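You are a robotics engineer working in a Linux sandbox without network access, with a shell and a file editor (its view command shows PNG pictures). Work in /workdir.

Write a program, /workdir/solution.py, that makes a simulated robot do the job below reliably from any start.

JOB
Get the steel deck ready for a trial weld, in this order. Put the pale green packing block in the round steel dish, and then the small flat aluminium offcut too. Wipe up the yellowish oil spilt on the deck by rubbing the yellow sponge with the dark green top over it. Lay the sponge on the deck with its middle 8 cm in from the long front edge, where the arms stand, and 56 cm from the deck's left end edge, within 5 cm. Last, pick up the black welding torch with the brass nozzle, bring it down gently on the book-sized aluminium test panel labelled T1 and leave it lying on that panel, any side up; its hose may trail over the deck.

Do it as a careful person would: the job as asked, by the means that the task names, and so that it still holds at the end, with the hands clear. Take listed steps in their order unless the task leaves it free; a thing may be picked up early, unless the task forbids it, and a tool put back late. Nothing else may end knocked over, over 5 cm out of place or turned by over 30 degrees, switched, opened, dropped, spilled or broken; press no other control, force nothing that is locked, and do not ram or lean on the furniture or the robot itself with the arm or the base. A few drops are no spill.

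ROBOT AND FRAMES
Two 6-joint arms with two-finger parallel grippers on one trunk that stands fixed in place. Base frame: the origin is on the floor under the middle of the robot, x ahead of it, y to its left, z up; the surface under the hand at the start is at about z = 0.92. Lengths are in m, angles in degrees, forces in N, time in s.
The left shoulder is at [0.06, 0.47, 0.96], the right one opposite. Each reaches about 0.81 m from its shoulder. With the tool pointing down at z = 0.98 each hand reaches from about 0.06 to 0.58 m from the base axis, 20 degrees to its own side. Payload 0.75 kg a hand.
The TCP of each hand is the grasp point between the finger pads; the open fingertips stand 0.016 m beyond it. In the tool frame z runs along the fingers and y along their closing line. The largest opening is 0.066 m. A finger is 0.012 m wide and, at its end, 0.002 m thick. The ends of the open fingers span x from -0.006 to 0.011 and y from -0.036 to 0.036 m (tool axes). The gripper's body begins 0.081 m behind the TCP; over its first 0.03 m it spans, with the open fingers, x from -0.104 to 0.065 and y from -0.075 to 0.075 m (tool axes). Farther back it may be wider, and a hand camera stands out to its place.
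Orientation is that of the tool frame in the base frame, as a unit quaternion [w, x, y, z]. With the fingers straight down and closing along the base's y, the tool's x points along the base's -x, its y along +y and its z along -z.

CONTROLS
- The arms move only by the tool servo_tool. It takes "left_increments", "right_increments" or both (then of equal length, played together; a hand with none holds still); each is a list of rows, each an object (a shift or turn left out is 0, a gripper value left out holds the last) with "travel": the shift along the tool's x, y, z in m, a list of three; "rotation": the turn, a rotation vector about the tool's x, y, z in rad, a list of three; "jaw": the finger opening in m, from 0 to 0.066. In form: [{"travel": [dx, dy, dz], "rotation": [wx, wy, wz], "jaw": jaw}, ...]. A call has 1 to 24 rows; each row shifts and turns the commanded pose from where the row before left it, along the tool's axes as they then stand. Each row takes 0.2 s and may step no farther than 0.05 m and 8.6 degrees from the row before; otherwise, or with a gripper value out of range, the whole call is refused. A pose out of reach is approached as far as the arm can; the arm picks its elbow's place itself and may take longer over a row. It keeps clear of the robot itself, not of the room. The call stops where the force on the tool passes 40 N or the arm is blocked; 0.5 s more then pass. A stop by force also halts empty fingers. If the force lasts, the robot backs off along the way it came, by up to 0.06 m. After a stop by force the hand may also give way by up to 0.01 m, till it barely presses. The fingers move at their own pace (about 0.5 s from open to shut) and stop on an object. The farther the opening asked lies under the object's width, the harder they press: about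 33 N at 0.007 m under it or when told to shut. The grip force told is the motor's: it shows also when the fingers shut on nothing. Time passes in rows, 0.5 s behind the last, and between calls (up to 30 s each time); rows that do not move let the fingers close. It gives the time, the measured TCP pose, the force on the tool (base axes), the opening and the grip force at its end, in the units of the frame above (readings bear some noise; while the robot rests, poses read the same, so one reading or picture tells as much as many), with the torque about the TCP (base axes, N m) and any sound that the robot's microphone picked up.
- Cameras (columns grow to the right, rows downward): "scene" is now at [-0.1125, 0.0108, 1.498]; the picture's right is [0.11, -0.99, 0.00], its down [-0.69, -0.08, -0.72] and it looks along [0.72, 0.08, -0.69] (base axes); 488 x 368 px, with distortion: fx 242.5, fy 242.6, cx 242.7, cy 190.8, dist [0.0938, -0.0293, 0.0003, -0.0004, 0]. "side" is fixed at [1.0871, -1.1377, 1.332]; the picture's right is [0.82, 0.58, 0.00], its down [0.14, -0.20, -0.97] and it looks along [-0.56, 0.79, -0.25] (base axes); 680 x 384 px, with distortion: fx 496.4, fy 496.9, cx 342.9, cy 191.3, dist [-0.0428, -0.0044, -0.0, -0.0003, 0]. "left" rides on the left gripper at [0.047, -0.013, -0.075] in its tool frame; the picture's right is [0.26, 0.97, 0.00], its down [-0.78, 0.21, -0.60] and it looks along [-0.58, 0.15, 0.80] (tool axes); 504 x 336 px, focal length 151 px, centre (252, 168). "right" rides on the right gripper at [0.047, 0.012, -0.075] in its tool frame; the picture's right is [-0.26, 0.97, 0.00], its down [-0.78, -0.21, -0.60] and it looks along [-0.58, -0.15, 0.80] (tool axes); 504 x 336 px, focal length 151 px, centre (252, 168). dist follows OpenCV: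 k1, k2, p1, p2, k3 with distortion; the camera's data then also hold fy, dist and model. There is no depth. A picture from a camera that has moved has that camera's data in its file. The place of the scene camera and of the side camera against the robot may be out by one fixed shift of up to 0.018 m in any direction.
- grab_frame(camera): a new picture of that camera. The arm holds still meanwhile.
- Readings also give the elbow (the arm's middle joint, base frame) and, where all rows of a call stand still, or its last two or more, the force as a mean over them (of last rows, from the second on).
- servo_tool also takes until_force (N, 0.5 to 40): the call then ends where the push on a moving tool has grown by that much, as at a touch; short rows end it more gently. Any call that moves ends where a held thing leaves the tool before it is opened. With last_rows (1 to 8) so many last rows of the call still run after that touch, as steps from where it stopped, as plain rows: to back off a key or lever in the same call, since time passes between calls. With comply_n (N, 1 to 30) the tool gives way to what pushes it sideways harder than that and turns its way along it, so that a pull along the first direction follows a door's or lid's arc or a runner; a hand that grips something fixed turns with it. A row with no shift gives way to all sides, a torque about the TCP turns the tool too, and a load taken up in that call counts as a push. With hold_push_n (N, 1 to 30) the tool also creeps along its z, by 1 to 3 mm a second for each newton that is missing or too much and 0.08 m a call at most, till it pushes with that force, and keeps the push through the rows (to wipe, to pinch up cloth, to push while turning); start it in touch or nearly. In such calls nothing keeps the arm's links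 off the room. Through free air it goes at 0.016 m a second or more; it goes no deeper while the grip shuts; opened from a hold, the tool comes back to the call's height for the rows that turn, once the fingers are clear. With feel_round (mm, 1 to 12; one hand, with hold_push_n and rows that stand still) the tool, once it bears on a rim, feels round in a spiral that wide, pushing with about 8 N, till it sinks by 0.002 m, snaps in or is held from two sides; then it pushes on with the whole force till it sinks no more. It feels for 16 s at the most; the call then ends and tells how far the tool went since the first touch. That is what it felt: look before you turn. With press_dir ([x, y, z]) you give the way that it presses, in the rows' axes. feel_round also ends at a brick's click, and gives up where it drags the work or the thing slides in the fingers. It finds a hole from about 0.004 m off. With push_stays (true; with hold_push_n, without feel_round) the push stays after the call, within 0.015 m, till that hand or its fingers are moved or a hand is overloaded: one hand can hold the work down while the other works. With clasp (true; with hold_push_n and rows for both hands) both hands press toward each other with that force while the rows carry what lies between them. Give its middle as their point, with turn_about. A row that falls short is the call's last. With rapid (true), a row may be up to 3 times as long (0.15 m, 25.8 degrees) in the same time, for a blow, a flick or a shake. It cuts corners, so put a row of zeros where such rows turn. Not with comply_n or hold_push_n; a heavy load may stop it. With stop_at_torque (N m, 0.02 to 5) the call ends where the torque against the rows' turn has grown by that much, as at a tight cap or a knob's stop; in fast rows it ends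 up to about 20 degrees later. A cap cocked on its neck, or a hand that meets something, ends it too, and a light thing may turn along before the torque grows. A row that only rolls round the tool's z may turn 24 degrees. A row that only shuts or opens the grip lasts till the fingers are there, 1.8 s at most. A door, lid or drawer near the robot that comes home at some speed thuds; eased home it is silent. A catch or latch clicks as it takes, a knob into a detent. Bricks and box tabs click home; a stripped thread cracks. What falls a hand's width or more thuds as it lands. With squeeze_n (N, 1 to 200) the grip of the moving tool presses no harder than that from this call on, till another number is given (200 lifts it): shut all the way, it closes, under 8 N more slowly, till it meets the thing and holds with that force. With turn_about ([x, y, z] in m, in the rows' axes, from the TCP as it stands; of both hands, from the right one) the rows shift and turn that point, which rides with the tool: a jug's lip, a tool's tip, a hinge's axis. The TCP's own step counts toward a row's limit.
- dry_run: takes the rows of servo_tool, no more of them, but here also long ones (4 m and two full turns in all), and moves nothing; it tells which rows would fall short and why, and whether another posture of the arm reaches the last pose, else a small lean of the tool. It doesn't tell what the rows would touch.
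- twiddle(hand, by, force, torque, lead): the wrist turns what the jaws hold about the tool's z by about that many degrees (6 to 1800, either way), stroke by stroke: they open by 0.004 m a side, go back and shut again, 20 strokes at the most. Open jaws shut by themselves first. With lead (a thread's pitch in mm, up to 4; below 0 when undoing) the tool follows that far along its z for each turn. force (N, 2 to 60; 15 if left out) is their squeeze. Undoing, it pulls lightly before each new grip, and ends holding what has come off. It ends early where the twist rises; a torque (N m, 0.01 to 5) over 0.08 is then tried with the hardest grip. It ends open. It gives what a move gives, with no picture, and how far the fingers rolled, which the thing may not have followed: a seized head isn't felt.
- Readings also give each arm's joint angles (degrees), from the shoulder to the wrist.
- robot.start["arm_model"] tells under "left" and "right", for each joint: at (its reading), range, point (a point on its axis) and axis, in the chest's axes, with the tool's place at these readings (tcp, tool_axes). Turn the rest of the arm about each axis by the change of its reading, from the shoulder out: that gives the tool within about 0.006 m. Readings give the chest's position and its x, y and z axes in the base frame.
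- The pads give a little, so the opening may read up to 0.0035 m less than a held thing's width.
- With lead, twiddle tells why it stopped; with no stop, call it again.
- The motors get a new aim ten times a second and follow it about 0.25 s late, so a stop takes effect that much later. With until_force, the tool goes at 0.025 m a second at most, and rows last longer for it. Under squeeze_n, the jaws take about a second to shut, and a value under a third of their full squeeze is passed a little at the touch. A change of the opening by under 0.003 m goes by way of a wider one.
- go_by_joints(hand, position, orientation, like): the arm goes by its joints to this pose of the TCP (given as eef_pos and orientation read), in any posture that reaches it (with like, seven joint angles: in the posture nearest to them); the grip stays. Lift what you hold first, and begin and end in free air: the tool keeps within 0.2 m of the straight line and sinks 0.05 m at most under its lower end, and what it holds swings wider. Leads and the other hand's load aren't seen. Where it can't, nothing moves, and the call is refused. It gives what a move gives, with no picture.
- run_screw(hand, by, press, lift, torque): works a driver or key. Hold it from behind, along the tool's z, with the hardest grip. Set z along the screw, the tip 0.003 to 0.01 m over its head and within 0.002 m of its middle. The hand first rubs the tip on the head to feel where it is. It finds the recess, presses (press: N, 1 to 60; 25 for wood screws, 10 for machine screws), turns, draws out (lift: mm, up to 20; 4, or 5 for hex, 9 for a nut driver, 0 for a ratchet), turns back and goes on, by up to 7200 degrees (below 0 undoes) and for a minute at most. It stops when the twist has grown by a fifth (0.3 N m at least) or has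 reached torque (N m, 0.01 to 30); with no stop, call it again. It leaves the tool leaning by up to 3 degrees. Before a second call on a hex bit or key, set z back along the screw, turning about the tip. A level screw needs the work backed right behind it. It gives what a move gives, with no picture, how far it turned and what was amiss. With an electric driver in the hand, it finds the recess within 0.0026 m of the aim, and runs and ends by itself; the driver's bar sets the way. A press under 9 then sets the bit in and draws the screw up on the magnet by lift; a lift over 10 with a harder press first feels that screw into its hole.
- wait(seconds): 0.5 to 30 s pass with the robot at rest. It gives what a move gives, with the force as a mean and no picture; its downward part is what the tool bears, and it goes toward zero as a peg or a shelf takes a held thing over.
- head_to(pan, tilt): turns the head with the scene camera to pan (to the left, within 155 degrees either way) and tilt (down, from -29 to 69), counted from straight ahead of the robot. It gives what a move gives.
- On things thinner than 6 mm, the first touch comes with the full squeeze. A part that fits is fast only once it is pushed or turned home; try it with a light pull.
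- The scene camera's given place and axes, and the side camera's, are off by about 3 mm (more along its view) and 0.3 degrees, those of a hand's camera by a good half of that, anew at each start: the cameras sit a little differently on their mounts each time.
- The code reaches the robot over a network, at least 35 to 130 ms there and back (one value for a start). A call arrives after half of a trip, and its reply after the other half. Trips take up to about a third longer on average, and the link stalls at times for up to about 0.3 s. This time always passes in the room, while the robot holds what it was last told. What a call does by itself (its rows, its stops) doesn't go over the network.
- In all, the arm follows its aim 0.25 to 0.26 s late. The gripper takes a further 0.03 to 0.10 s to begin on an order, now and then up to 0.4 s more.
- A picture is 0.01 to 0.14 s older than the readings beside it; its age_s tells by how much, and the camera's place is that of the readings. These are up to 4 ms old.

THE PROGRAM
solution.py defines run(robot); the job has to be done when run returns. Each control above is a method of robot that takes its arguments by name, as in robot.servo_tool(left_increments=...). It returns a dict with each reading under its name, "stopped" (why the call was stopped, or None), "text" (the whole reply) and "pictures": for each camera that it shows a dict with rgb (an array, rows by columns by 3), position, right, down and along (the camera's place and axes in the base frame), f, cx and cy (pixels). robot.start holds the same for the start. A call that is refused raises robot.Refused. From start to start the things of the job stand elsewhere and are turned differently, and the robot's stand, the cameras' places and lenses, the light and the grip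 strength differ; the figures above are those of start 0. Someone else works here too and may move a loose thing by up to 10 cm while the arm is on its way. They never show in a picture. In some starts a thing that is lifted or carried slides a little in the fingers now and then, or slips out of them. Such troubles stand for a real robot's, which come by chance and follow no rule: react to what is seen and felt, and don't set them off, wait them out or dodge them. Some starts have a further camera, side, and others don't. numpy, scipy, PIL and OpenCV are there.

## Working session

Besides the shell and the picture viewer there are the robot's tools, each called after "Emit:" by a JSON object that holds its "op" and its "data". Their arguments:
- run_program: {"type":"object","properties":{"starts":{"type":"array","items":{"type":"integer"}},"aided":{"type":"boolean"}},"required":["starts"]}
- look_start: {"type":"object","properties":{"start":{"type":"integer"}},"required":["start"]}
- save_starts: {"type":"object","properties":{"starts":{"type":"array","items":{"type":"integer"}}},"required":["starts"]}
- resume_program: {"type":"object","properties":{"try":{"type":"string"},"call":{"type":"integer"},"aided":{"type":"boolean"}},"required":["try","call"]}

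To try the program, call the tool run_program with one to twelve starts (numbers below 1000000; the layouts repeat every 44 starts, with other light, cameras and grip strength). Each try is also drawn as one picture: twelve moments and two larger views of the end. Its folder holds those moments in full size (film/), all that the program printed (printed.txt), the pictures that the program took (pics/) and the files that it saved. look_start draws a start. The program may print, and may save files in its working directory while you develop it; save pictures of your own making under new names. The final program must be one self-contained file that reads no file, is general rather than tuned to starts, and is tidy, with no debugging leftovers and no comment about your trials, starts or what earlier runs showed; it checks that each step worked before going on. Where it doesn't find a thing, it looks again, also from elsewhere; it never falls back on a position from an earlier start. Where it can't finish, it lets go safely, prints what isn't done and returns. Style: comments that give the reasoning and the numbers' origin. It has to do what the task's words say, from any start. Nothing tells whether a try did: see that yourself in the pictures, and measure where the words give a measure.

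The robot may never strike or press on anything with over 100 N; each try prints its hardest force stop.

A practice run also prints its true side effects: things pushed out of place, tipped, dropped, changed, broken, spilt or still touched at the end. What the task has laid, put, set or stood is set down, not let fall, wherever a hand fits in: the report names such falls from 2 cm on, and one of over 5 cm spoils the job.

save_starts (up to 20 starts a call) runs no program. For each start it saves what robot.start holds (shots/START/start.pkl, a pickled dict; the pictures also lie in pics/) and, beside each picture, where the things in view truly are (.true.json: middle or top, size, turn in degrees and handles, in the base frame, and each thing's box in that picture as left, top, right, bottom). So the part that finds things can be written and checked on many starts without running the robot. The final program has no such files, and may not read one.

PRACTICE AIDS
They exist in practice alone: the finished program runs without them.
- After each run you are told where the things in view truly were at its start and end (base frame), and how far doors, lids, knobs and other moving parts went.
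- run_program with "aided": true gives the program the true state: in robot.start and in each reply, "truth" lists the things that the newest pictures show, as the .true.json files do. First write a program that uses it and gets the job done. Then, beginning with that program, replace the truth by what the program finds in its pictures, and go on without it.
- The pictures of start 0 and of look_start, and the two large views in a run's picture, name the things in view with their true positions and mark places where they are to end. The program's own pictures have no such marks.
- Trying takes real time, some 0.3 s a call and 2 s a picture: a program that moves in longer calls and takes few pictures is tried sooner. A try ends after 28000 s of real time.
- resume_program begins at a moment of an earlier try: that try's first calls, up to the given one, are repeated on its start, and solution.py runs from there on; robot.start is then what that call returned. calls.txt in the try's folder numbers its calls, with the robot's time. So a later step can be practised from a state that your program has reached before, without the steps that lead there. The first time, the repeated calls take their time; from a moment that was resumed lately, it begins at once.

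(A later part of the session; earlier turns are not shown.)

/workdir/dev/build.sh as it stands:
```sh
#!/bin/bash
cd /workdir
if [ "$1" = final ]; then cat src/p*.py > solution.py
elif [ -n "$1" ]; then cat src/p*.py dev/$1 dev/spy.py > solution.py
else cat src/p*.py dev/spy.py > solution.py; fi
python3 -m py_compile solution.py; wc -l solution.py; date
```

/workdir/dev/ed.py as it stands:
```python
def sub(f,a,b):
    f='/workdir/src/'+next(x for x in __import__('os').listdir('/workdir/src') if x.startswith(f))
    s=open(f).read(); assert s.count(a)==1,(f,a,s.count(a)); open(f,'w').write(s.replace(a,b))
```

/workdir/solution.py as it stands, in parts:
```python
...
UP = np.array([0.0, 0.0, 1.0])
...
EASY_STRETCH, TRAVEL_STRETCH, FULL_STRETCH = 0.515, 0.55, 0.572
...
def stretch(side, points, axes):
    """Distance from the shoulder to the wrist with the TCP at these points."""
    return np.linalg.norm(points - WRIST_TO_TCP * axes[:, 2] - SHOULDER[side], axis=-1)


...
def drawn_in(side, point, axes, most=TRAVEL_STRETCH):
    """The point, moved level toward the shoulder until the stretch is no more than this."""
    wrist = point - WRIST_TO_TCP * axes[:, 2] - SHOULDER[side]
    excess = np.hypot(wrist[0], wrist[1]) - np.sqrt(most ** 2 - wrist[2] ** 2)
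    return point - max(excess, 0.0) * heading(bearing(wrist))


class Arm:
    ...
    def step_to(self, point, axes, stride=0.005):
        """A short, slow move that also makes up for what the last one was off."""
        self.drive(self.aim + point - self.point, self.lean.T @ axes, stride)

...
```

```bash
cd /workdir && cat src/p9_job.py
```

```text
# ---------------------------------------------------------------- the job

SPONGE_GOAL = (0.08, -0.56, 0.0)    # from the deck's front left corner, as the job says


class Job(Cell):
    """Each step does one move from a new survey, and returns True once it sees that its work is done."""

    def __init__(self, robot):
        super().__init__(robot)
        self.mishap = None          # where a hand was when something last went wrong
        self.tries = Counter()      # of the moves that are varied, or given up, when they come round again

    def insist(self, step, *args, rounds=20):
        for _ in range(rounds):
            try:
                if step(*args):
                    return True
            except Setback as setback:
                print("Trying again:", setback)
                self.mishap = next((arm.point for arm in self.arms.values() if not arm.parked), None)
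                self.let_go()
        return False

    def search(self, name, likely):
        """For a thing that the head camera doesn't show, a hand looks: where it should be, then round about."""
        hints = [self.known.pop(name).point] if name in self.known else []
        hints += [point for point in (self.mishap, likely) if point is not None]
        # Glare may hide it, and that moves with the camera, so no two searches look from the same places.
        self.tries["search"] += 1
        yaws = self.tries["search"] + np.arange(5) * 2 * np.pi / 5
        around = [hint + way * heading(yaw + 10 * way) for way in (0.06, 0.12) for hint in hints for yaw in yaws]
        for spot in hints + around:
            side = nearer_side(spot)
            # The picture is widest along the closing line, so that goes along the panel.
            axes = tool_axes(facing(side, Pose(spot, self.known["panel"].yaw + np.pi / 2)).yaw)
            arm = self.use(side)
            arm.travel(drawn_in(side, at_height(spot, PANEL_Z + 0.12), axes), axes, JAW_OPEN)
            if self.sight(arm, name, spot):
                return
        raise Setback(f"can't see the {name}")

    # ---- the block and the offcut

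    def to_dish(self, grip):
        """The easiest place in the dish, with its cost: the block goes to one side, the offcut in the room beside it."""
        middle = at_height(self.known["dish"].point, DISH_FLOOR_Z)
        if grip.name == "block":
            places = [(middle + np.outer((0.016, -0.016), heading(yaw + np.pi / 2)), yaw, 0.0)
                      for yaw in np.radians(np.arange(0, 360, 20))]
            return easiest(grip.squared(), BLOCK_SIZE, places, self.things("block"))
        block = Pose(at_height(self.known["block"].point, DISH_FLOOR_Z), self.known["block"].yaw)
        along, across, _ = block.local(middle)
        # 45 mm between their middles leaves room for a finger. On top of the block is the last resort.
        spots = block.place([(along, np.copysign(0.045, across), 0), (along, np.copysign(0.04, across), 0), (0, 0, BLOCK_SIZE[2])])
        places = [(spots, block.yaw + flip, np.array([0.0, 1.0, 2 * RELAY_COST])) for flip in (0, np.pi)]
        return easiest(grip.squared(), OFFCUT_SIZE, places, self.things("offcut"))

    def over_rim(self, grip, pose):
        """Takes the held thing to above a pose in the dish, 12 mm over the rim: should it slip, it falls only 40."""
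        arm, axes = self.arms[grip.side], grip.axes(pose.yaw)
        point = grip.point(Pose(at_height(pose.point, DISH_RIM_Z + 0.012), pose.yaw), arm.jaw)
        way, back = gap(arm.point, point), heading(bearing(arm.point - point))
        if way > 0.1 or arm.point[2] < point[2] - 0.012:
            self.carry(grip, Pose(at_height(pose.point + min(way, 0.19) * back, DISH_RIM_Z), pose.yaw), 0.012)
        # How far the arm sags depends on the way it goes, so that is taken out on the same line, short of the rim.
        for short in (0.13, 0.0):
            if short < way:
                arm.step_to(drawn_in(arm.side, point + short * back, axes, FULL_STRETCH), axes, 0.015)

    def in_dish(self, name):
        return gap(self.known[name].point, self.known["dish"].point) < DISH_FLOOR_RADIUS

    def put_in_dish(self, name):
        self.survey("panel", "dish")
        # The head camera barely shows the offcut, so where a hand last saw it or set it down stands.
        if name not in self.by_head and (name == "block" or name not in self.known or self.mishap is not None):
            self.search(name, self.known["panel"].point)
        self.mishap = None
        thing = self.known[name]
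        stuck = len(self.failed_grips) > 2 or not grips_for(name, thing, self.things(name))
        # One that has slipped in and leans on the wall is laid flat, if the fingers can be got round it.
        flat = max(gap(corner, self.known["dish"].point) for corner in thing.place(box(thing.size))) < DISH_RIM_RADIUS
        if self.in_dish(name) and (flat or name in self.finished or stuck and self.tries["drag " + name] > 1):
            return True
        if stuck:
            self.tries["drag " + name] += 1
            self.failed_grips = []
            self.drag_free(name)
            return False

        def onward(grip):
            return self.to_dish(grip)[0]

        self.finished.discard(name)
        grip, by_relay = self.take(name, onward)
        grip, arm = grip.squared(), self.arms[grip.side]
        cost, pose = self.to_dish(grip)
        for _ in range(3):
            if pose is None or cost > by_relay or self.held_size == BLOCK_LEANING:
                break
            # The camera looks ahead of the fingers; from a little behind, it shows the whole dish.
            self.over_rim(grip, Pose(pose.place((-0.07 * np.sin(grip.pitch), 0, 0)), pose.yaw))
            view = arm.look()
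            if not (self.sight(arm, "dish", view=view) or self.glance("dish")):
                break
            if name == "offcut":
                self.sight(arm, "block", self.known["dish"].point, view)
            cost, better = self.to_dish(grip)
            if better is not None and cost <= by_relay + 2 and gap(better.point, pose.point) < 0.04:
                self.over_rim(grip, better)
                self.set_down(grip, better)
                self.finished.add(name)
                if name == "block":
                    return bool(self.sight(arm, name)) and self.in_dish(name)
                # Bright on bright steel, the offcut may not show. Then the spot where it touched down counts.
                view = arm.look()
                self.sight(arm, "dish", view=view)
                self.sight(arm, name, view=view, reach=0.015)
                return self.in_dish(name)
            pose = better
        self.stage(grip, self.held_size, onward)
        return False

    # ---- the sponge

    def room_to_topple(self, sponge):
        """Whether a sponge on its side would land on bare deck; it goes some 55 mm."""
        landing = sponge.place(footprint(SPONGE_SIZE, 0.015) - (0.0, 0.055, 0.0))
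        return (self.ground(landing) == DECK_Z).all() and (heights(self.things("sponge"), landing) == DECK_Z).all()

    def nudge_sponge(self):
        """Pushes with shut fingers a sponge that can't stay as it lies.

        One on its side is tipped over, green up. One that is too far off to be
        taken crosswise is swung round till it points at the shoulder.
        """
        believed = self.known["sponge"]
        side = nearer_side(believed.point)
        arm, outward = self.use(side), bearing(believed.point - SHOULDER[side])
        axes = tool_axes(outward, np.radians(35))
        arm.travel(drawn_in(side, believed.point + 0.11 * UP - 0.06 * heading(outward), axes), axes, JAW_OPEN)
        sponge = self.sight_again(arm, "sponge")
        if sponge.size != believed.size:
            return
        if sponge.size == SPONGE_ON_SIDE:
            # It slides on the steel unless the push is just under its upper edge, and rises with that.
            tips = sponge.place([(0.0, 0.055, 0.057), (0.0, 0.035, 0.057), (0.0, 0.02, 0.057),
                                 (0.0, 0.008, 0.061), (0.0, -0.005, 0.064), (0.0, -0.02, 0.062)])
        else:
            sponge = facing(side, sponge)
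            askew = wrap(sponge.yaw - outward)
            if abs(askew) < 0.4:
                raise Setback("the sponge is out of reach")
            # Pushed 30 mm from its middle, it pivots about as far on the other side. A tip
            # 10 mm above the deck pushes it too low to tip it over.
            pivot, flank = np.array([-0.03, 0.0, 0.0]), np.copysign(sponge.size[1] / 2, askew)
            tips = [sponge.place((0.03, flank + np.copysign(0.02, flank), 0.01))]
            for swung in np.linspace(0, np.clip(askew, -0.9, 0.9), 5):
                tips.append(Pose(sponge.place(pivot), sponge.yaw - swung).place((0.03, flank, 0.01) - pivot))
        points = np.array(tips) - TIP_BEYOND_TCP * axes[:, 2]
        arm.go(points[0] + 0.045 * UP, axes, 0.0, 0.02)
        arm.go(points[0], stride=0.01)
        arm.settle(points[0], 0.003)
        for point in points[1:]:
            arm.step_to(point, axes)
        arm.shift(0.01 * UP + (points[-2] - points[-1]) / 2, 0.015)

    def wipe(self, grip, size):
        """Rubs the held sponge over the oil until the head camera sees none left."""
        arm = self.arms[grip.side]
        spill = self.oil + self.head_error
        middle, left_over = spill.mean(0), spill
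        for _ in range(4):
            _, poses = wipe_path(grip, size, left_over, self.things())
            if poses is None:
                break
            self.carry(grip, poses[0])
            start, axes = grip.point(poses[0], arm.jaw), grip.axes(poses[0].yaw)
            arm.go(start + 0.015 * UP, axes, stride=0.01)
            arm.lower(start[2])
            for pose in poses[1:]:
                arm.move(at_height(grip.point(pose, arm.jaw), arm.point[2]), axes, stride=0.012,
                         hold_push_n=3, press_dir=(-UP @ arm.aim_axes).tolist())
            # 0.18 m toward its own side, the hand is out of the head camera's way. It avoids having to
            # go high. So near the shoulder it must stand steeper, which dips one end of the sponge.
            aside = min((middle + (ahead, np.copysign(0.18, SHOULDER[grip.side][1]), 0) for ahead in (0, 0.03, 0.06, 0.09)),
                        key=lambda spot: self.ceiling(middle, spot))
            steeper = max(grip.pitch - np.radians(35), 0.0)
            self.carry(grip.leant(-steeper), Pose(aside, poses[0].yaw), 0.025 + steeper * size[0] / 2)
            view = self.head_view()
            # A streak too thin for full colour still comes to a quarter of it.
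            traces = [spots for spots in oil_spots(view, middle, (0.12, 0.12), 0.04)
                      if np.linalg.norm(spill - spots.mean(0), axis=1).min() < 0.02]
            if not traces and view.look_up(spill)[1].mean() > 0.9:
                self.finished.add("oil")
                self.carry(grip, poses[0])
                return
            left_over = np.vstack(traces or [spill])

    def wipe_and_lay(self):
        self.survey("oil")
        if "sponge" not in self.by_head:
            self.search("sponge", self.oil.mean(0))
        goal, sponge = self.corner.place(SPONGE_GOAL), self.known["sponge"]
        # It is to end lying flat. If it won't be righted, it does its work on its side.
        size, to_right = sponge.size, sponge.size == SPONGE_ON_SIDE and self.tries["right"] < 6
        self.tries["right"] += to_right
        if to_right and self.room_to_topple(sponge) or not grips_for("sponge", sponge, self.things("sponge")):
            self.finished.discard("sponge")
            self.nudge_sponge()
            return False
        # The job allows 50 mm; the rest is for the camera's error.
        if {"oil", "sponge"} <= self.finished and gap(sponge.point, goal) < 0.03 and not to_right:
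            return True

        def to_goal(grip):
            spots = goal + np.array([off * heading(yaw) for off in (0.0, 0.012, 0.024) for yaw in np.arange(6) * np.pi / 3])
            places = [(spots, yaw, 150 * np.linalg.norm(spots - goal, axis=1)) for yaw in np.radians(np.arange(0, 360, 20))]
            return easiest(grip.squared(), size, places, self.things("sponge"))

        costs = {}

        def onward(grip):
            key = (grip.side, grip.pitch, grip.offset, "oil" in self.finished)
            if key not in costs:
                costs[key] = to_goal(grip)[0]
                if "oil" not in self.finished:
                    rubbing, _ = wipe_path(grip.squared(), size, self.oil + self.head_error, self.things("sponge"))
                    costs[key] = rubbing + min(costs[key], 3 * RELAY_COST)
            # Taken near its end, or askew by its upper edge, it would work loose in the rubbing.
            return costs[key] + ("oil" not in self.finished) * (200 * abs(grip.offset) + 60 * abs(grip.roll))

        def drawback(spots):
            """It is the hardest of the things to take, and belongs at its goal only after the wiping."""
            return RELAY_COST + 20.0 * ("oil" not in self.finished) * (np.linalg.norm(spots - goal, axis=1) < 0.065)

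        self.finished.discard("sponge")
        grip, by_relay = self.take("sponge", onward, drawback)
        fit_to_wipe, grip, size = onward(grip) <= by_relay, grip.squared(), self.held_size
        if to_right and size == SPONGE_ON_SIDE:
            self.stage(grip, (size[0], 0.16, size[2]), onward, drawback)        # with room to fall either way
            return False
        if "oil" not in self.finished and fit_to_wipe:
            self.wipe(grip, size)
        _, pose = to_goal(grip)
        if "oil" in self.finished and pose is not None:
            self.carry(grip, pose)
            self.set_down(grip, pose)
            self.finished.add("sponge")
        else:
            self.stage(grip, size, onward, drawback)
        return False

    # ---- the torch

    def panel_spots(self):
        return self.known["panel"].place(lattice(np.arange(-0.12, 0.121, 0.005), np.arange(-0.07, 0.071, 0.005), PANEL_SIZE[2:]))

    def torch_margins(self, spots, yaw):
        """How far inside the panel the rings, the torch's middle and its nozzle's root are, with the handle at these spots."""
        return [self.known["panel"].inside(spots + Pose(np.zeros(3), yaw).place(local))
                for local in (RINGS_AT, TORCH_MIDDLE_AT, NOZZLE_ROOT_AT)]

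    def draw_torch_near(self):
        """Lifts the nozzle a little, draws the torch in by it, and lays the nozzle on the panel.

        That brings the handle within reach. Also, taken by the handle, the torch may turn nozzle
        down in the fingers, and a nozzle that was still on the deck would plough the light panel along.
        """
        panel, torch, spots = self.known["panel"], self.known["torch"], self.panel_spots()
        pulls = (spots - self.known["nozzle"].point) * (1, 1, 0)
        rings = torch.place(RINGS_AT) + pulls - SHOULDER[nearer_side(torch.point)]
        # The nozzle is to lie well inside. The handle trails behind as it now points: there it
        # should take an upright hand, as it does up to 0.5 m from the shoulder, and stay off the panel.
        drawback = (excess(0.05 - panel.inside(spots), 0.01) + 10 * np.linalg.norm(pulls, axis=1)
                    + excess(np.hypot(rings[:, 0], rings[:, 1]) - 0.5, 0.03)
                    + excess(panel.inside(torch.place((-HANDLE_SIZE[0] / 2, 0, 0)) + pulls) + 0.01, 0.01))
        grip, _ = self.take("nozzle")
        del self.known["torch"]
        _, pose = easiest(grip, NOZZLE_SIZE, [(spots, self.arms[grip.side].yaw, drawback)], [panel])
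        if pose is None:
            raise Setback("the panel is out of reach")
        self.carry(grip, pose, 0.035)           # the neck slopes down from the nozzle, and must clear the panel too
        self.set_down(grip, pose)

    def torch_places(self, torch, spring_back):
        """Places that keep the torch on the panel, also once the hose has taken back that share of the turn."""
        spots, places = self.panel_spots(), []
        for swing in np.radians(np.arange(-70, 71, 5)):
            drawback = abs(swing)
            for share in (1, 1 - spring_back):
                rings, middle, nozzle = self.torch_margins(spots, torch.yaw + share * swing)
                # The handle must bear. The light nozzle should too, but may stand out over the edge.
                drawback = (drawback + excess(0.015 - rings, 0.01) + excess(0.06 - middle, 0.025)
                            + np.clip(0.02 - nozzle, 0, 0.05) / 0.025)
            best = np.argsort(drawback)[:10]
            places.append((spots[best], torch.yaw + swing, drawback[best]))
        return places

    def lay_torch(self):
        self.survey("panel", "torch", "nozzle")
        torch = self.known["torch"]
        rings, middle, nozzle = self.torch_margins(torch.point, torch.yaw)
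        if "torch" in self.finished and rings > -0.01 and middle > 0.025 and (nozzle > -0.01 or self.tries["torch"] > 1):
            return True
        self.finished.discard("torch")
        ways = grips_for("torch", torch, self.things("torch", "nozzle"))
        if not ways or ways[0][0] > 6.5 or max(middle, self.known["panel"].inside(self.known["nozzle"].point)) < 0.005:
            self.draw_torch_near()
            return False
        grip, _ = self.take("torch")
        arm = self.arms[grip.side]
        del self.known["nozzle"]
        held = Pose(arm.point, arm.yaw)
        places = self.torch_places(held, 0.8 if self.tries["torch"] else 0.4)
        # The round handle may be rolled a little on the way.
        options = [grip.leant(0.0, roll) for roll in np.radians((-15, 0, 15))]
        (_, pose), grip = min(((easiest(option, HANDLE_SIZE, places, self.things()), option) for option in options),
                              key=lambda way: way[0][0] + 4 * abs(way[1].roll - grip.roll))
        if pose is None:
            raise Setback("the panel is out of reach")
        # Turned too far and back again, the torch drags the hose round, which then has less to spring back.
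        # It goes with its nozzle raised by 5 degrees, and lands with that 2 degrees down, so that nothing drops.
        beyond = np.clip(wrap(pose.yaw - held.yaw), -0.6, 0.6)
        for stop in (Pose(pose.place((0, 0.1 * beyond, 0)), pose.yaw + beyond), pose):
            self.carry(grip.leant(np.radians(-5)), stop, 0.04)
        self.set_down(grip.leant(np.radians(2)), pose)
        self.finished.add("torch")
        self.tries["torch"] += 1
        return False


def run(robot):
    job = Job(robot)
    steps = [("put the block in the dish", job.put_in_dish, "block"),
             ("put the offcut in the dish", job.put_in_dish, "offcut"),
             ("wipe up the oil and lay the sponge down", job.wipe_and_lay),
             ("lay the torch on the panel", job.lay_torch)]
    try:
        while steps and job.insist(*steps[0][1:]):
            steps.pop(0)
    except robot.Refused as refusal:
        print("A call was refused:", refusal)
    job.let_go()
    for words, *_ in steps:
        print("Not done:", words)
    if not steps:
        print("All done.")
```

```bash
cd /workdir && cat src/p8_cell.py
```

```text
# ---------------------------------------------------------------- knowing where things are, and moving them

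RELAY_COST = 4.0                # setting a thing down to take it anew, in units of Grip.strain
HEAD_POSES = ((0, 48), (25, 45), (-25, 45), (0, 60), (0, 33))       # pan and tilt; the first shows the whole deck
# The least score that counts as a find, midway between those of true and of chance matches.
ENOUGH = {"panel": 0.48, "dish": 0.42, "block": 0.55, "offcut": 0.72, "sponge": 0.72, "torch": 0.28, "nozzle": 0.35}


class Cell:
    """The robot and what it knows of the deck."""

    def __init__(self, robot):
        self.robot = robot
        self.arms = {side: Arm(robot, side) for side in SIDES}
        self.known = {}             # name: pose
        self.head_corner = None     # the deck's front left corner, where the head camera saw it
        self.oil = None             # points of the spill, where the head camera saw them
        self.finished = set()       # the things that were last set down at their goal, and the oil once gone
        self.held_size = None       # of the thing last grasped, as it lay
        self.failed_grips = []      # since the last one that held
        self.overview = None        # the head camera's last picture with the arms parked
        self.by_head = {}           # where that camera, uncorrected, saw things that haven't been handled since
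        self.head_errors = []       # from there to where a hand saw them

    def things(self, *without):
        return [pose for name, pose in self.known.items() if name not in without]

    def level_at(self, points):
        """The height of what a thing lies on at these points."""
        z = np.full(np.shape(points)[:-1], DECK_Z)
        if "panel" in self.known:
            z[self.known["panel"].inside(points) > 0] = PANEL_Z
        if "dish" in self.known:
            z[np.linalg.norm((points - self.known["dish"].point)[..., :2], axis=-1) < DISH_RIM_RADIUS] = DISH_FLOOR_Z
        return z[()]

    def ground(self, points):
        """The same, but with the floor where they are off the deck's front edge."""
        return self.level_at(points) * (self.corner.local(points)[..., 0] > 0.01)

    def find(self, view, name, near=(0.5, 0.0), reach=0.75):
        """A thing's pose in a view, or None; and what the view tells of the hand's error."""
        if name in ("panel", "dish"):
            score, pose = find_panel(view, self.corner) if name == "panel" else find_dish(view, near, reach)
            return (pose if score > ENOUGH[name] else None), None
        finder = {"block": partial(find_block, dish=self.known.get("dish")), "offcut": partial(find_offcut, ground=self.ground),
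                  "sponge": find_sponge, "torch": find_torch, "nozzle": partial(find_nozzle, torch=self.known.get("torch"))}[name]
        # A find in mid air is doubted. But the long torch may stand out from the panel's edge,
        # and from as near as a hand looks, the size of its parts tells their height.
        doubt = 0.03 if name in ("torch", "nozzle") and view.tcp is not None else 0.15
        best = (ENOUGH[name], None, None)
        by_dish = "dish" in self.known and gap(near, self.known["dish"].point) < reach + DISH_FLOOR_RADIUS
        for z in (DECK_Z, PANEL_Z) + ((DISH_FLOOR_Z,) if by_dish and name in ("block", "offcut") else ()):
            score, pose, *error = finder(view, z, near, reach)
            if pose is not None and (z == DISH_FLOOR_Z) == (self.level_at(pose.point) == DISH_FLOOR_Z):
                score -= doubt * (z != self.level_at(pose.point))
                if score > best[0]:
                    best = (score, pose, error[0] if error else None)
        return best[1:]

    def head_view(self):
        view = View(self.robot.grab_frame(camera="scene")["pictures"]["scene"])
        view.eye += self.head_error
        for arm in self.arms.values():
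            arm.hide_in(view)
        return view.balance()

    @property
    def head_error(self):
        return np.median(self.head_errors or [np.zeros(3)], axis=0)

    @property
    def corner(self):
        return Pose(self.head_corner.point + self.head_error, self.head_corner.yaw)

    def find_deck(self):
        """Looks for the deck's corner, which may lie outside the picture until the head is turned."""
        for pan, tilt in HEAD_POSES:
            self.robot.head_to(pan=pan, tilt=tilt)
            corner = find_corner(self.head_view())
            if corner is not None:
                self.head_corner = Pose(corner.point - self.head_error, corner.yaw)
                return
        raise Setback("can't see the deck's edges")

    def survey(self, *needed):
        """Parks the arms and looks over the deck, from other head poses too while something needed is missing."""
        for arm in self.arms.values():
            arm.park()
        if self.head_corner is None:
            self.find_deck()
        self.by_head = {}
        for pan, tilt in HEAD_POSES:
            self.robot.head_to(pan=pan, tilt=tilt)
            view = self.head_view()
            if (pan, tilt) == HEAD_POSES[0]:
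                self.overview = view
            for name in ("panel", "dish", "block", "sponge", "torch", "nozzle"):
                if name not in self.by_head and (name != "nozzle" or "torch" in self.by_head):
                    pose, _ = self.find(view, name)
                    if pose is not None:
                        self.known[name], self.by_head[name] = pose, pose.point - self.head_error
            if self.oil is None:
                # A spill is some 45 cm2; small patches of its colour are the fringes of other things.
                spills = [spots for spots in oil_spots(view, (0.5, 0.0), (0.25, 0.6), 0.06) if len(spots) > 100]
                self.oil = spills[0] - self.head_error if spills else None
            if self.oil is not None:
                self.by_head["oil"] = self.oil
            missing = [name for name in needed if name not in self.by_head]
            if not missing:
                if (pan, tilt) != HEAD_POSES[0]:
                    self.robot.head_to(pan=HEAD_POSES[0][0], tilt=HEAD_POSES[0][1])
                return
        raise Setback("can't see the " + " or the ".join(missing))

    def glance(self, name):
        """Looks for a thing with the head, past the arms as they stand; returns its pose, or None."""
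        pose, _ = self.find(self.head_view(), name)
        if pose is not None:
            self.known[name] = pose
        return pose

    def sight(self, arm, name, near=None, view=None, reach=0.13):
        """Looks from the hand for a thing that may have been moved by 0.1 m; returns its pose, or None."""
        near = self.known[name].point if near is None else near
        pose, error = self.find(view or arm.look(), name, near, reach)
        if pose is None:
            return None
        self.known[name] = pose
        if name == "sponge":                    # its outline is large and crisp enough to tell the lean
            arm.error += error
        # The head camera is off by up to 18 mm and the hand by 10; more means that the thing was moved.
        seen = self.by_head.pop(name, None)
        if seen is not None and gap(seen, pose.point) < 0.035:
            self.head_errors.append(at_height(pose.point - seen, 0.0))
        return pose

    def sight_again(self, arm, name):
        # Seen end on, the offcut may vanish in the glare. The last look then stands, and the grip tells the rest.
        if self.sight(arm, name) is None and name != "offcut":
            raise Setback(f"the {name} isn't where it was")
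        return self.known[name]

    def use(self, side):
        self.arms[SIDES[side == SIDES[0]]].park()
        return self.arms[side]

    def take(self, name, onward=None, drawback=None):
        """Grasps a thing. onward(grip) tells what the next move would then cost; for drawback, see relay_places.

        Returns the grip, and the cost above which the thing had better be set down and taken anew.
        """
        relays = self.relay_places(name, self.known[name].size, self.known[name].point, onward, drawback) if onward else []
        for _ in range(4):
            size, things = self.known[name].size, self.things(name)
            best = (np.inf, None, None, None)
            for strain, grip, pose in grips_for(name, self.known[name], things):
                # Leant another way, the hand also sees the thing from elsewhere.
                strain += sum(0.5 * (failed.side == grip.side and abs(failed.pitch - grip.pitch) < 0.2)
                              for failed in self.failed_grips)
                if strain < best[0]:
                    by_relay = RELAY_COST + easiest(grip.squared(), size, relays, things)[0]
                    cost = strain + (min(onward(grip), by_relay) if onward else 0.0)
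                    best = min(best, (cost, grip, pose, by_relay), key=lambda way: way[0])
            _, grip, planned, by_relay = best
            if grip is None:
                raise Setback(f"the {name} is out of reach")
            self.failed_grips.append(grip)
            arm, axes = self.use(grip.side), grip.axes(planned.yaw)
            arm.travel(grip.point(planned, grip.hold.jaw) - 0.075 * axes[:, 2], axes, JAW_OPEN)
            pose = self.sight_again(arm, name)
            if gap(pose.point, planned.point) < 0.03 and abs(wrap(pose.yaw - planned.yaw, np.pi)) < 0.2:
                self.grasp(arm, grip, pose.toward(planned.yaw))
                self.failed_grips = []
                return grip, by_relay
            self.failed_grips.pop()
        raise Setback(f"the {name} doesn't stay in one place")

    def sight_closer(self, arm, name, yaw):
        """Another look at a thing that the hand is about to take; returns its pose, facing as near this yaw as it can."""
        before = self.known[name]
        seen = self.sight_again(arm, name)
        if gap(seen.point, before.point) > 0.02 or seen.size != before.size:
            raise Setback(f"the {name} has moved")
        return seen.toward(yaw)

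    def close_in(self, arm, grip, pose):
        """Comes down round a thing that the hand has in sight, aiming anew on the way; returns where it lies."""
        point, axes = grip.point(pose, grip.hold.jaw), grip.axes(pose.yaw)
        arm.go(point - 0.05 * axes[:, 2], axes, stride=0.015)
        arm.settle(point - 0.05 * axes[:, 2], 0.0015, slack=0.01)
        pose = self.sight_closer(arm, grip.name, pose.yaw)
        point, axes = grip.point(pose, grip.hold.jaw), grip.axes(pose.yaw)
        above = point + (0.012 + min(pose.size[2], 0.016)) * UP
        arm.go(above, axes, grip.hold.jaw, 0.01)
        arm.settle(above, slack=0.005)
        arm.lower(point[2], 7.0)
        return pose

    def straddle(self, arm, grip, sponge):
        """Does the same for the sponge, which is as wide as the fingers open.

        A finger that came down on its edge would roll it over. So the hand is rolled, and its lower finger
        goes down well beside the sponge and pushes it along. The other one then just clears the far edge.
        """
        def ease(way):
            """An arm that draws in sags, so it should reach out as the roll is undone."""
            point, axes = grip.point(sponge, JAW_OPEN), grip.leant(0.0, way * roll).axes(sponge.yaw)
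            return stretch(arm.side, point, axes) + (wrist_bend(arm.side, point, axes) < 0.2)

        def plan():
            """The level and the rolled hand's axes, and the TCP of each with that finger at the sponge's side."""
            axes, rolled = grip.axes(sponge.yaw), grip.leant(0.0, way * roll).axes(sponge.yaw)
            tip = np.array([0.0, -way * JAW_OPEN / 2, TIP_BEYOND_TCP])
            beside = grip.point(sponge, JAW_OPEN) + axes @ tip
            beside += axes[:, 2] * (sponge.point[2] + sponge.size[2] - 0.004 - beside[2]) / axes[2, 2]
            return axes, rolled, beside - axes @ tip, beside - rolled @ tip

        def come_in(*steps):
            """Through places given by how far that finger is short of the sponge's side, and drawn back."""
            for short, back in steps:
                arm.step_to(touching - short * way * axes[:, 1] - back * axes[:, 2], rolled)

        roll = np.radians(15)           # puts the tips 17 mm apart in height, and the sponge's top midway
        way = min((1, -1), key=ease)
        axes, rolled, level, touching = plan()
        # A joint that turns back makes the hand rise or sink by 10 mm or more, so it comes in on one slant.
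        arm.go(touching - 0.04 * way * axes[:, 1] - 0.06 * axes[:, 2], rolled, stride=0.015)
        come_in((0.032, 0.045), (0.024, 0.03))
        sponge = self.sight_closer(arm, "sponge", sponge.yaw)
        axes, rolled, level, touching = plan()
        come_in((0.016, 0.014), (0.01, 0.002), (0.005, 0.0), (0.0, 0.0), (-0.003, 0.0))
        # Were the hand to draw back even by a millimetre, the second finger would catch. So it keeps on pushing.
        across = way * axes[:, 1]
        arm.step_to(level + 0.01 * across, axes)
        arm.step_to(level + 0.012 * across + 0.005 * axes[:, 2], axes)
        # Open fingers read 0.2 N at most, unless the sponge is rolling between them.
        if arm.grip_force > 0.45:
            raise Setback("a finger has caught the sponge's edge")
        sponge = Pose(sponge.point + across * ((arm.point - level) @ across), sponge.yaw, sponge.size)
        arm.settle(grip.point(sponge, JAW_OPEN))
        return sponge

    def grasp(self, arm, grip, pose):
        name, hold = grip.name, grip.hold
        pose = (self.straddle if pose.size == SPONGE_SIZE else self.close_in)(arm, grip, pose)
        if arm.point[2] > grip.point(pose, hold.jaw)[2] + 0.011:
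            raise Setback(f"the fingers didn't get down round the {name}")
        arm.shut(hold.shut_to * pose.size[1], hold.squeeze, pose)
        self.held_size = self.known.pop(name).size
        self.by_head.pop(name, None)
        # Foam that is askew pushes back with half the force. Hard things may read 3.5 mm under their width.
        if arm.grip_force < 4.5 if hold.shut_to else not -0.005 < arm.jaw - pose.size[1] < 0.003:
            raise Setback(f"the fingers have a poor hold of the {name}")

    def drag_free(self, name):
        """Presses on a thing that has fallen where the fingers don't get round it, and slides it to where they do."""
        thing, things = self.known[name], self.things(name)
        # The fingertips may stand any way round, and a little off its middle.
        spots = thing.place(lattice((-0.012, 0, 0.012), (-0.008, 0, 0.008), thing.size[2:]))
        ways = [(strain + 100 * gap(spot, thing.point), grip, top) for spot in spots for yaw in np.arange(4) * np.pi / 4
                for strain, grip, top in grips_for("top", Pose(spot, yaw), things)]
        if not ways:
            raise Setback(f"the {name} is out of reach")
        _, grip, top = min(ways, key=lambda way: way[0])
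        offset = at_height(top.point - thing.point, 0.0)
        arm, axes = self.use(grip.side), grip.axes(top.yaw)
        arm.travel(grip.point(top, 0.0) - 0.06 * axes[:, 2], axes, JAW_OPEN)
        thing = self.sight_again(arm, name)
        best = (np.inf, None)
        for shift in [way * heading(yaw) for way in (0.015, 0.03, 0.05, 0.08) for yaw in np.arange(12) * np.pi / 6]:
            moved = Pose(thing.point + shift, thing.yaw, thing.size)
            moved.point[2] = self.ground(moved.point)
            under = moved.place(footprint(thing.size, 0.008))
            # It is to end no higher than it lies, and flat on one level.
            if DECK_Z <= moved.point[2] <= thing.point[2] and (self.ground(under) == moved.point[2]).all():
                strains = [strain for strain, _, _ in grips_for(name, moved, things)] + [np.inf]
                best = min(best, (strains[0] + 20 * np.linalg.norm(shift), shift), key=lambda way: way[0])
        if best[1] is None:
            raise Setback(f"the {name} is hemmed in")
        point = grip.point(Pose(thing.point + offset + thing.size[2] * UP, top.yaw), 0.0)
        arm.go(point + 0.025 * UP, axes, 0.0, 0.01)
        arm.settle(point + 0.025 * UP, 0.003, slack=0.005)
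        arm.lower(point[2])
        goal = arm.point + best[1]
        arm.shift(-0.004 * UP)                  # some 8 N, and the tips grip it better than the steel does
        arm.shift(best[1], 0.006)
        arm.settle(goal, 0.004, slack=0.03)
        arm.rise(arm.point[2] + 0.03, 0.01)
        self.known[name] = Pose(at_height(thing.point + best[1], self.level_at(thing.point + best[1])), thing.yaw, thing.size)

    def ceiling(self, start, end):
        """The height of the tallest thing that a load would pass over on this straight way."""
        return heights(self.things(), np.linspace(start, end, 30)[:, None] + footprint((0.12, 0.12))).max()

    def carry(self, grip, pose, clearance=0.025):
        """Takes the held thing to above a pose. It goes low and gently, in case it slips."""
        arm = self.arms[grip.side]
        point, axes = grip.point(pose, arm.jaw), grip.axes(pose.yaw)
        z = max(self.ceiling(arm.point, point), pose.point[2]) + point[2] - pose.point[2] + clearance
        arm.rise(z, 0.01)
        arm.go(drawn_in(arm.side, at_height(point, z + 0.012), axes), axes, stride=0.015)      # 12 mm for the sag
        arm.rise(z - 0.008, 0.01)

    def set_down(self, grip, pose):
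        """Lowers the held thing from above a pose till it touches, and lets go."""
        arm = self.arms[grip.side]
        point, axes = grip.point(pose, arm.jaw), grip.axes(pose.yaw)
        ground = heights(self.things(), pose.place(footprint(pose.size, 0.02))).max()
        above = at_height(point, min(max(ground - pose.point[2], 0.0) + point[2] + 0.018, arm.point[2]))
        arm.go(above, axes, stride=0.01)
        arm.settle(above, 0.003, slack=0.008)
        arm.lower(point[2])
        if arm.point[2] > point[2] + 0.018:
            raise Setback(f"the {grip.name} met something on its way down")
        self.known[grip.name] = Pose(pose.point + at_height(arm.point - point, 0.0), pose.yaw, pose.size)
        arm.release(min(pose.size[1] + 0.008, JAW_OPEN))

    def relay_places(self, name, size, near, onward, drawback):
        """Places on bare deck from which a hand can take a thing for what is next, with what that would cost.

        onward(grip) is the cost of that next move, and drawback(spots) counts against some places.
        """
        things, view, (least, most) = self.things(name), self.overview, HOLDS[name].pitches
        options = [Grip(name, side, np.radians(pitch)) for side in SIDES for pitch in np.arange(least, most + 1, 10)]
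        costs = np.minimum([onward(option) for option in options], 100.0)
        options = [(cost, option) for cost, option in zip(costs, options) if cost < costs.min() + 6]
        cluttered = ((np.abs(view.green) > 0.06) | (view.light < 0.5)).astype(np.float32)      # tools and hose
        oil = np.zeros((0, 3)) if self.oil is None or "oil" in self.finished else self.oil[::10] + self.head_error
        everywhere = lattice(np.arange(0.24, 0.56, 0.015), np.arange(-0.5, 0.4, 0.015), (DECK_Z,))
        places = []
        for yaw in np.radians(np.arange(0, 180, 15)):
            frame = Pose(np.zeros(3), yaw, size)
            area = everywhere[:, None] + frame.place(footprint(size, 0.015))
            spots = everywhere[(heights(things, area).max(1) == DECK_Z) & (self.corner.local(area)[..., 0].min(1) > 0.015)
                               & (sample(cluttered, view.project(area)).max(1) < 0.5)]
            # The next hand's fingers open to 20 mm beside it, and both hands may be 10 mm off.
            cost = sum(3.0 * (heights(things, spots[:, None] + frame.place(footprint(size, room))).max(1) > DECK_Z)
                       for room in (0.021, 0.027, 0.033))
            cost += 3 * np.linalg.norm(spots - near, axis=1) + (drawback(spots) if drawback else 0.0)
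            cost += 4 * (frame.inside(oil - spots[:, None]) > -0.012).any(1)
            taking = np.full(len(spots), np.inf)
            for next_cost, option in options:
                outward = np.arctan2(*(spots - SHOULDER[option.side])[:, 1::-1].T)
                for way in (yaw, yaw + np.pi):
                    faced = np.abs(wrap(way - outward)) < 1.45
                    taking[faced] = np.minimum(taking[faced], next_cost + option.strain(spots[faced], way, things))
            usable = taking < np.inf
            places += [(spots[usable], way, (cost + taking)[usable]) for way in (yaw, yaw + np.pi) if usable.any()]
        return places

    def stage(self, grip, size, onward, drawback=None):
        """Sets the held thing down where a hand can take it easily for what is next."""
        places = self.relay_places(grip.name, size, self.arms[grip.side].point, onward, drawback)
        _, pose = easiest(grip, size, places, self.things())
        if pose is None:
            raise Setback(f"no free place to set the {grip.name} down")
        self.carry(grip, pose)
        self.set_down(grip, pose)

    def let_go(self):
        """Whatever a hand still holds is brought down till it rests; then the hands open and rise."""
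        for arm in self.arms.values():
            if arm.load is not None:
                arm.load = None
                arm.lower(self.level_at(arm.point) + TIP_BEYOND_TCP + 0.01)
            if not arm.parked:
                arm.release()
```

```bash
cd /workdir && cp -r src src_bak7 && PYTHONPATH=/workdir/dev python3 - <<'E'
from ed import sub
sub('p8','"panel": 0.48','"panel": 0.44')
sub('p9','''            if short < way:
                arm.step_to(drawn_in(arm.side, point + short * back, axes, FULL_STRETCH), axes, 0.015)
''','''            if short < way:
                goal = drawn_in(arm.side, point + short * back, axes, FULL_STRETCH)
                # Nearer the shoulder it sags less, by some 5 mm in 0.1 m.
                nearer = np.clip(stretch(arm.side, arm.point, axes) - stretch(arm.side, goal, axes), 0.0, 0.1)
                arm.step_to(goal - 0.05 * nearer * UP, axes, 0.015)
''')
E
dev/build.sh final; cp solution.py dev/final_v2.py
```

```text
1806 solution.py
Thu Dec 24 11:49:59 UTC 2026
```

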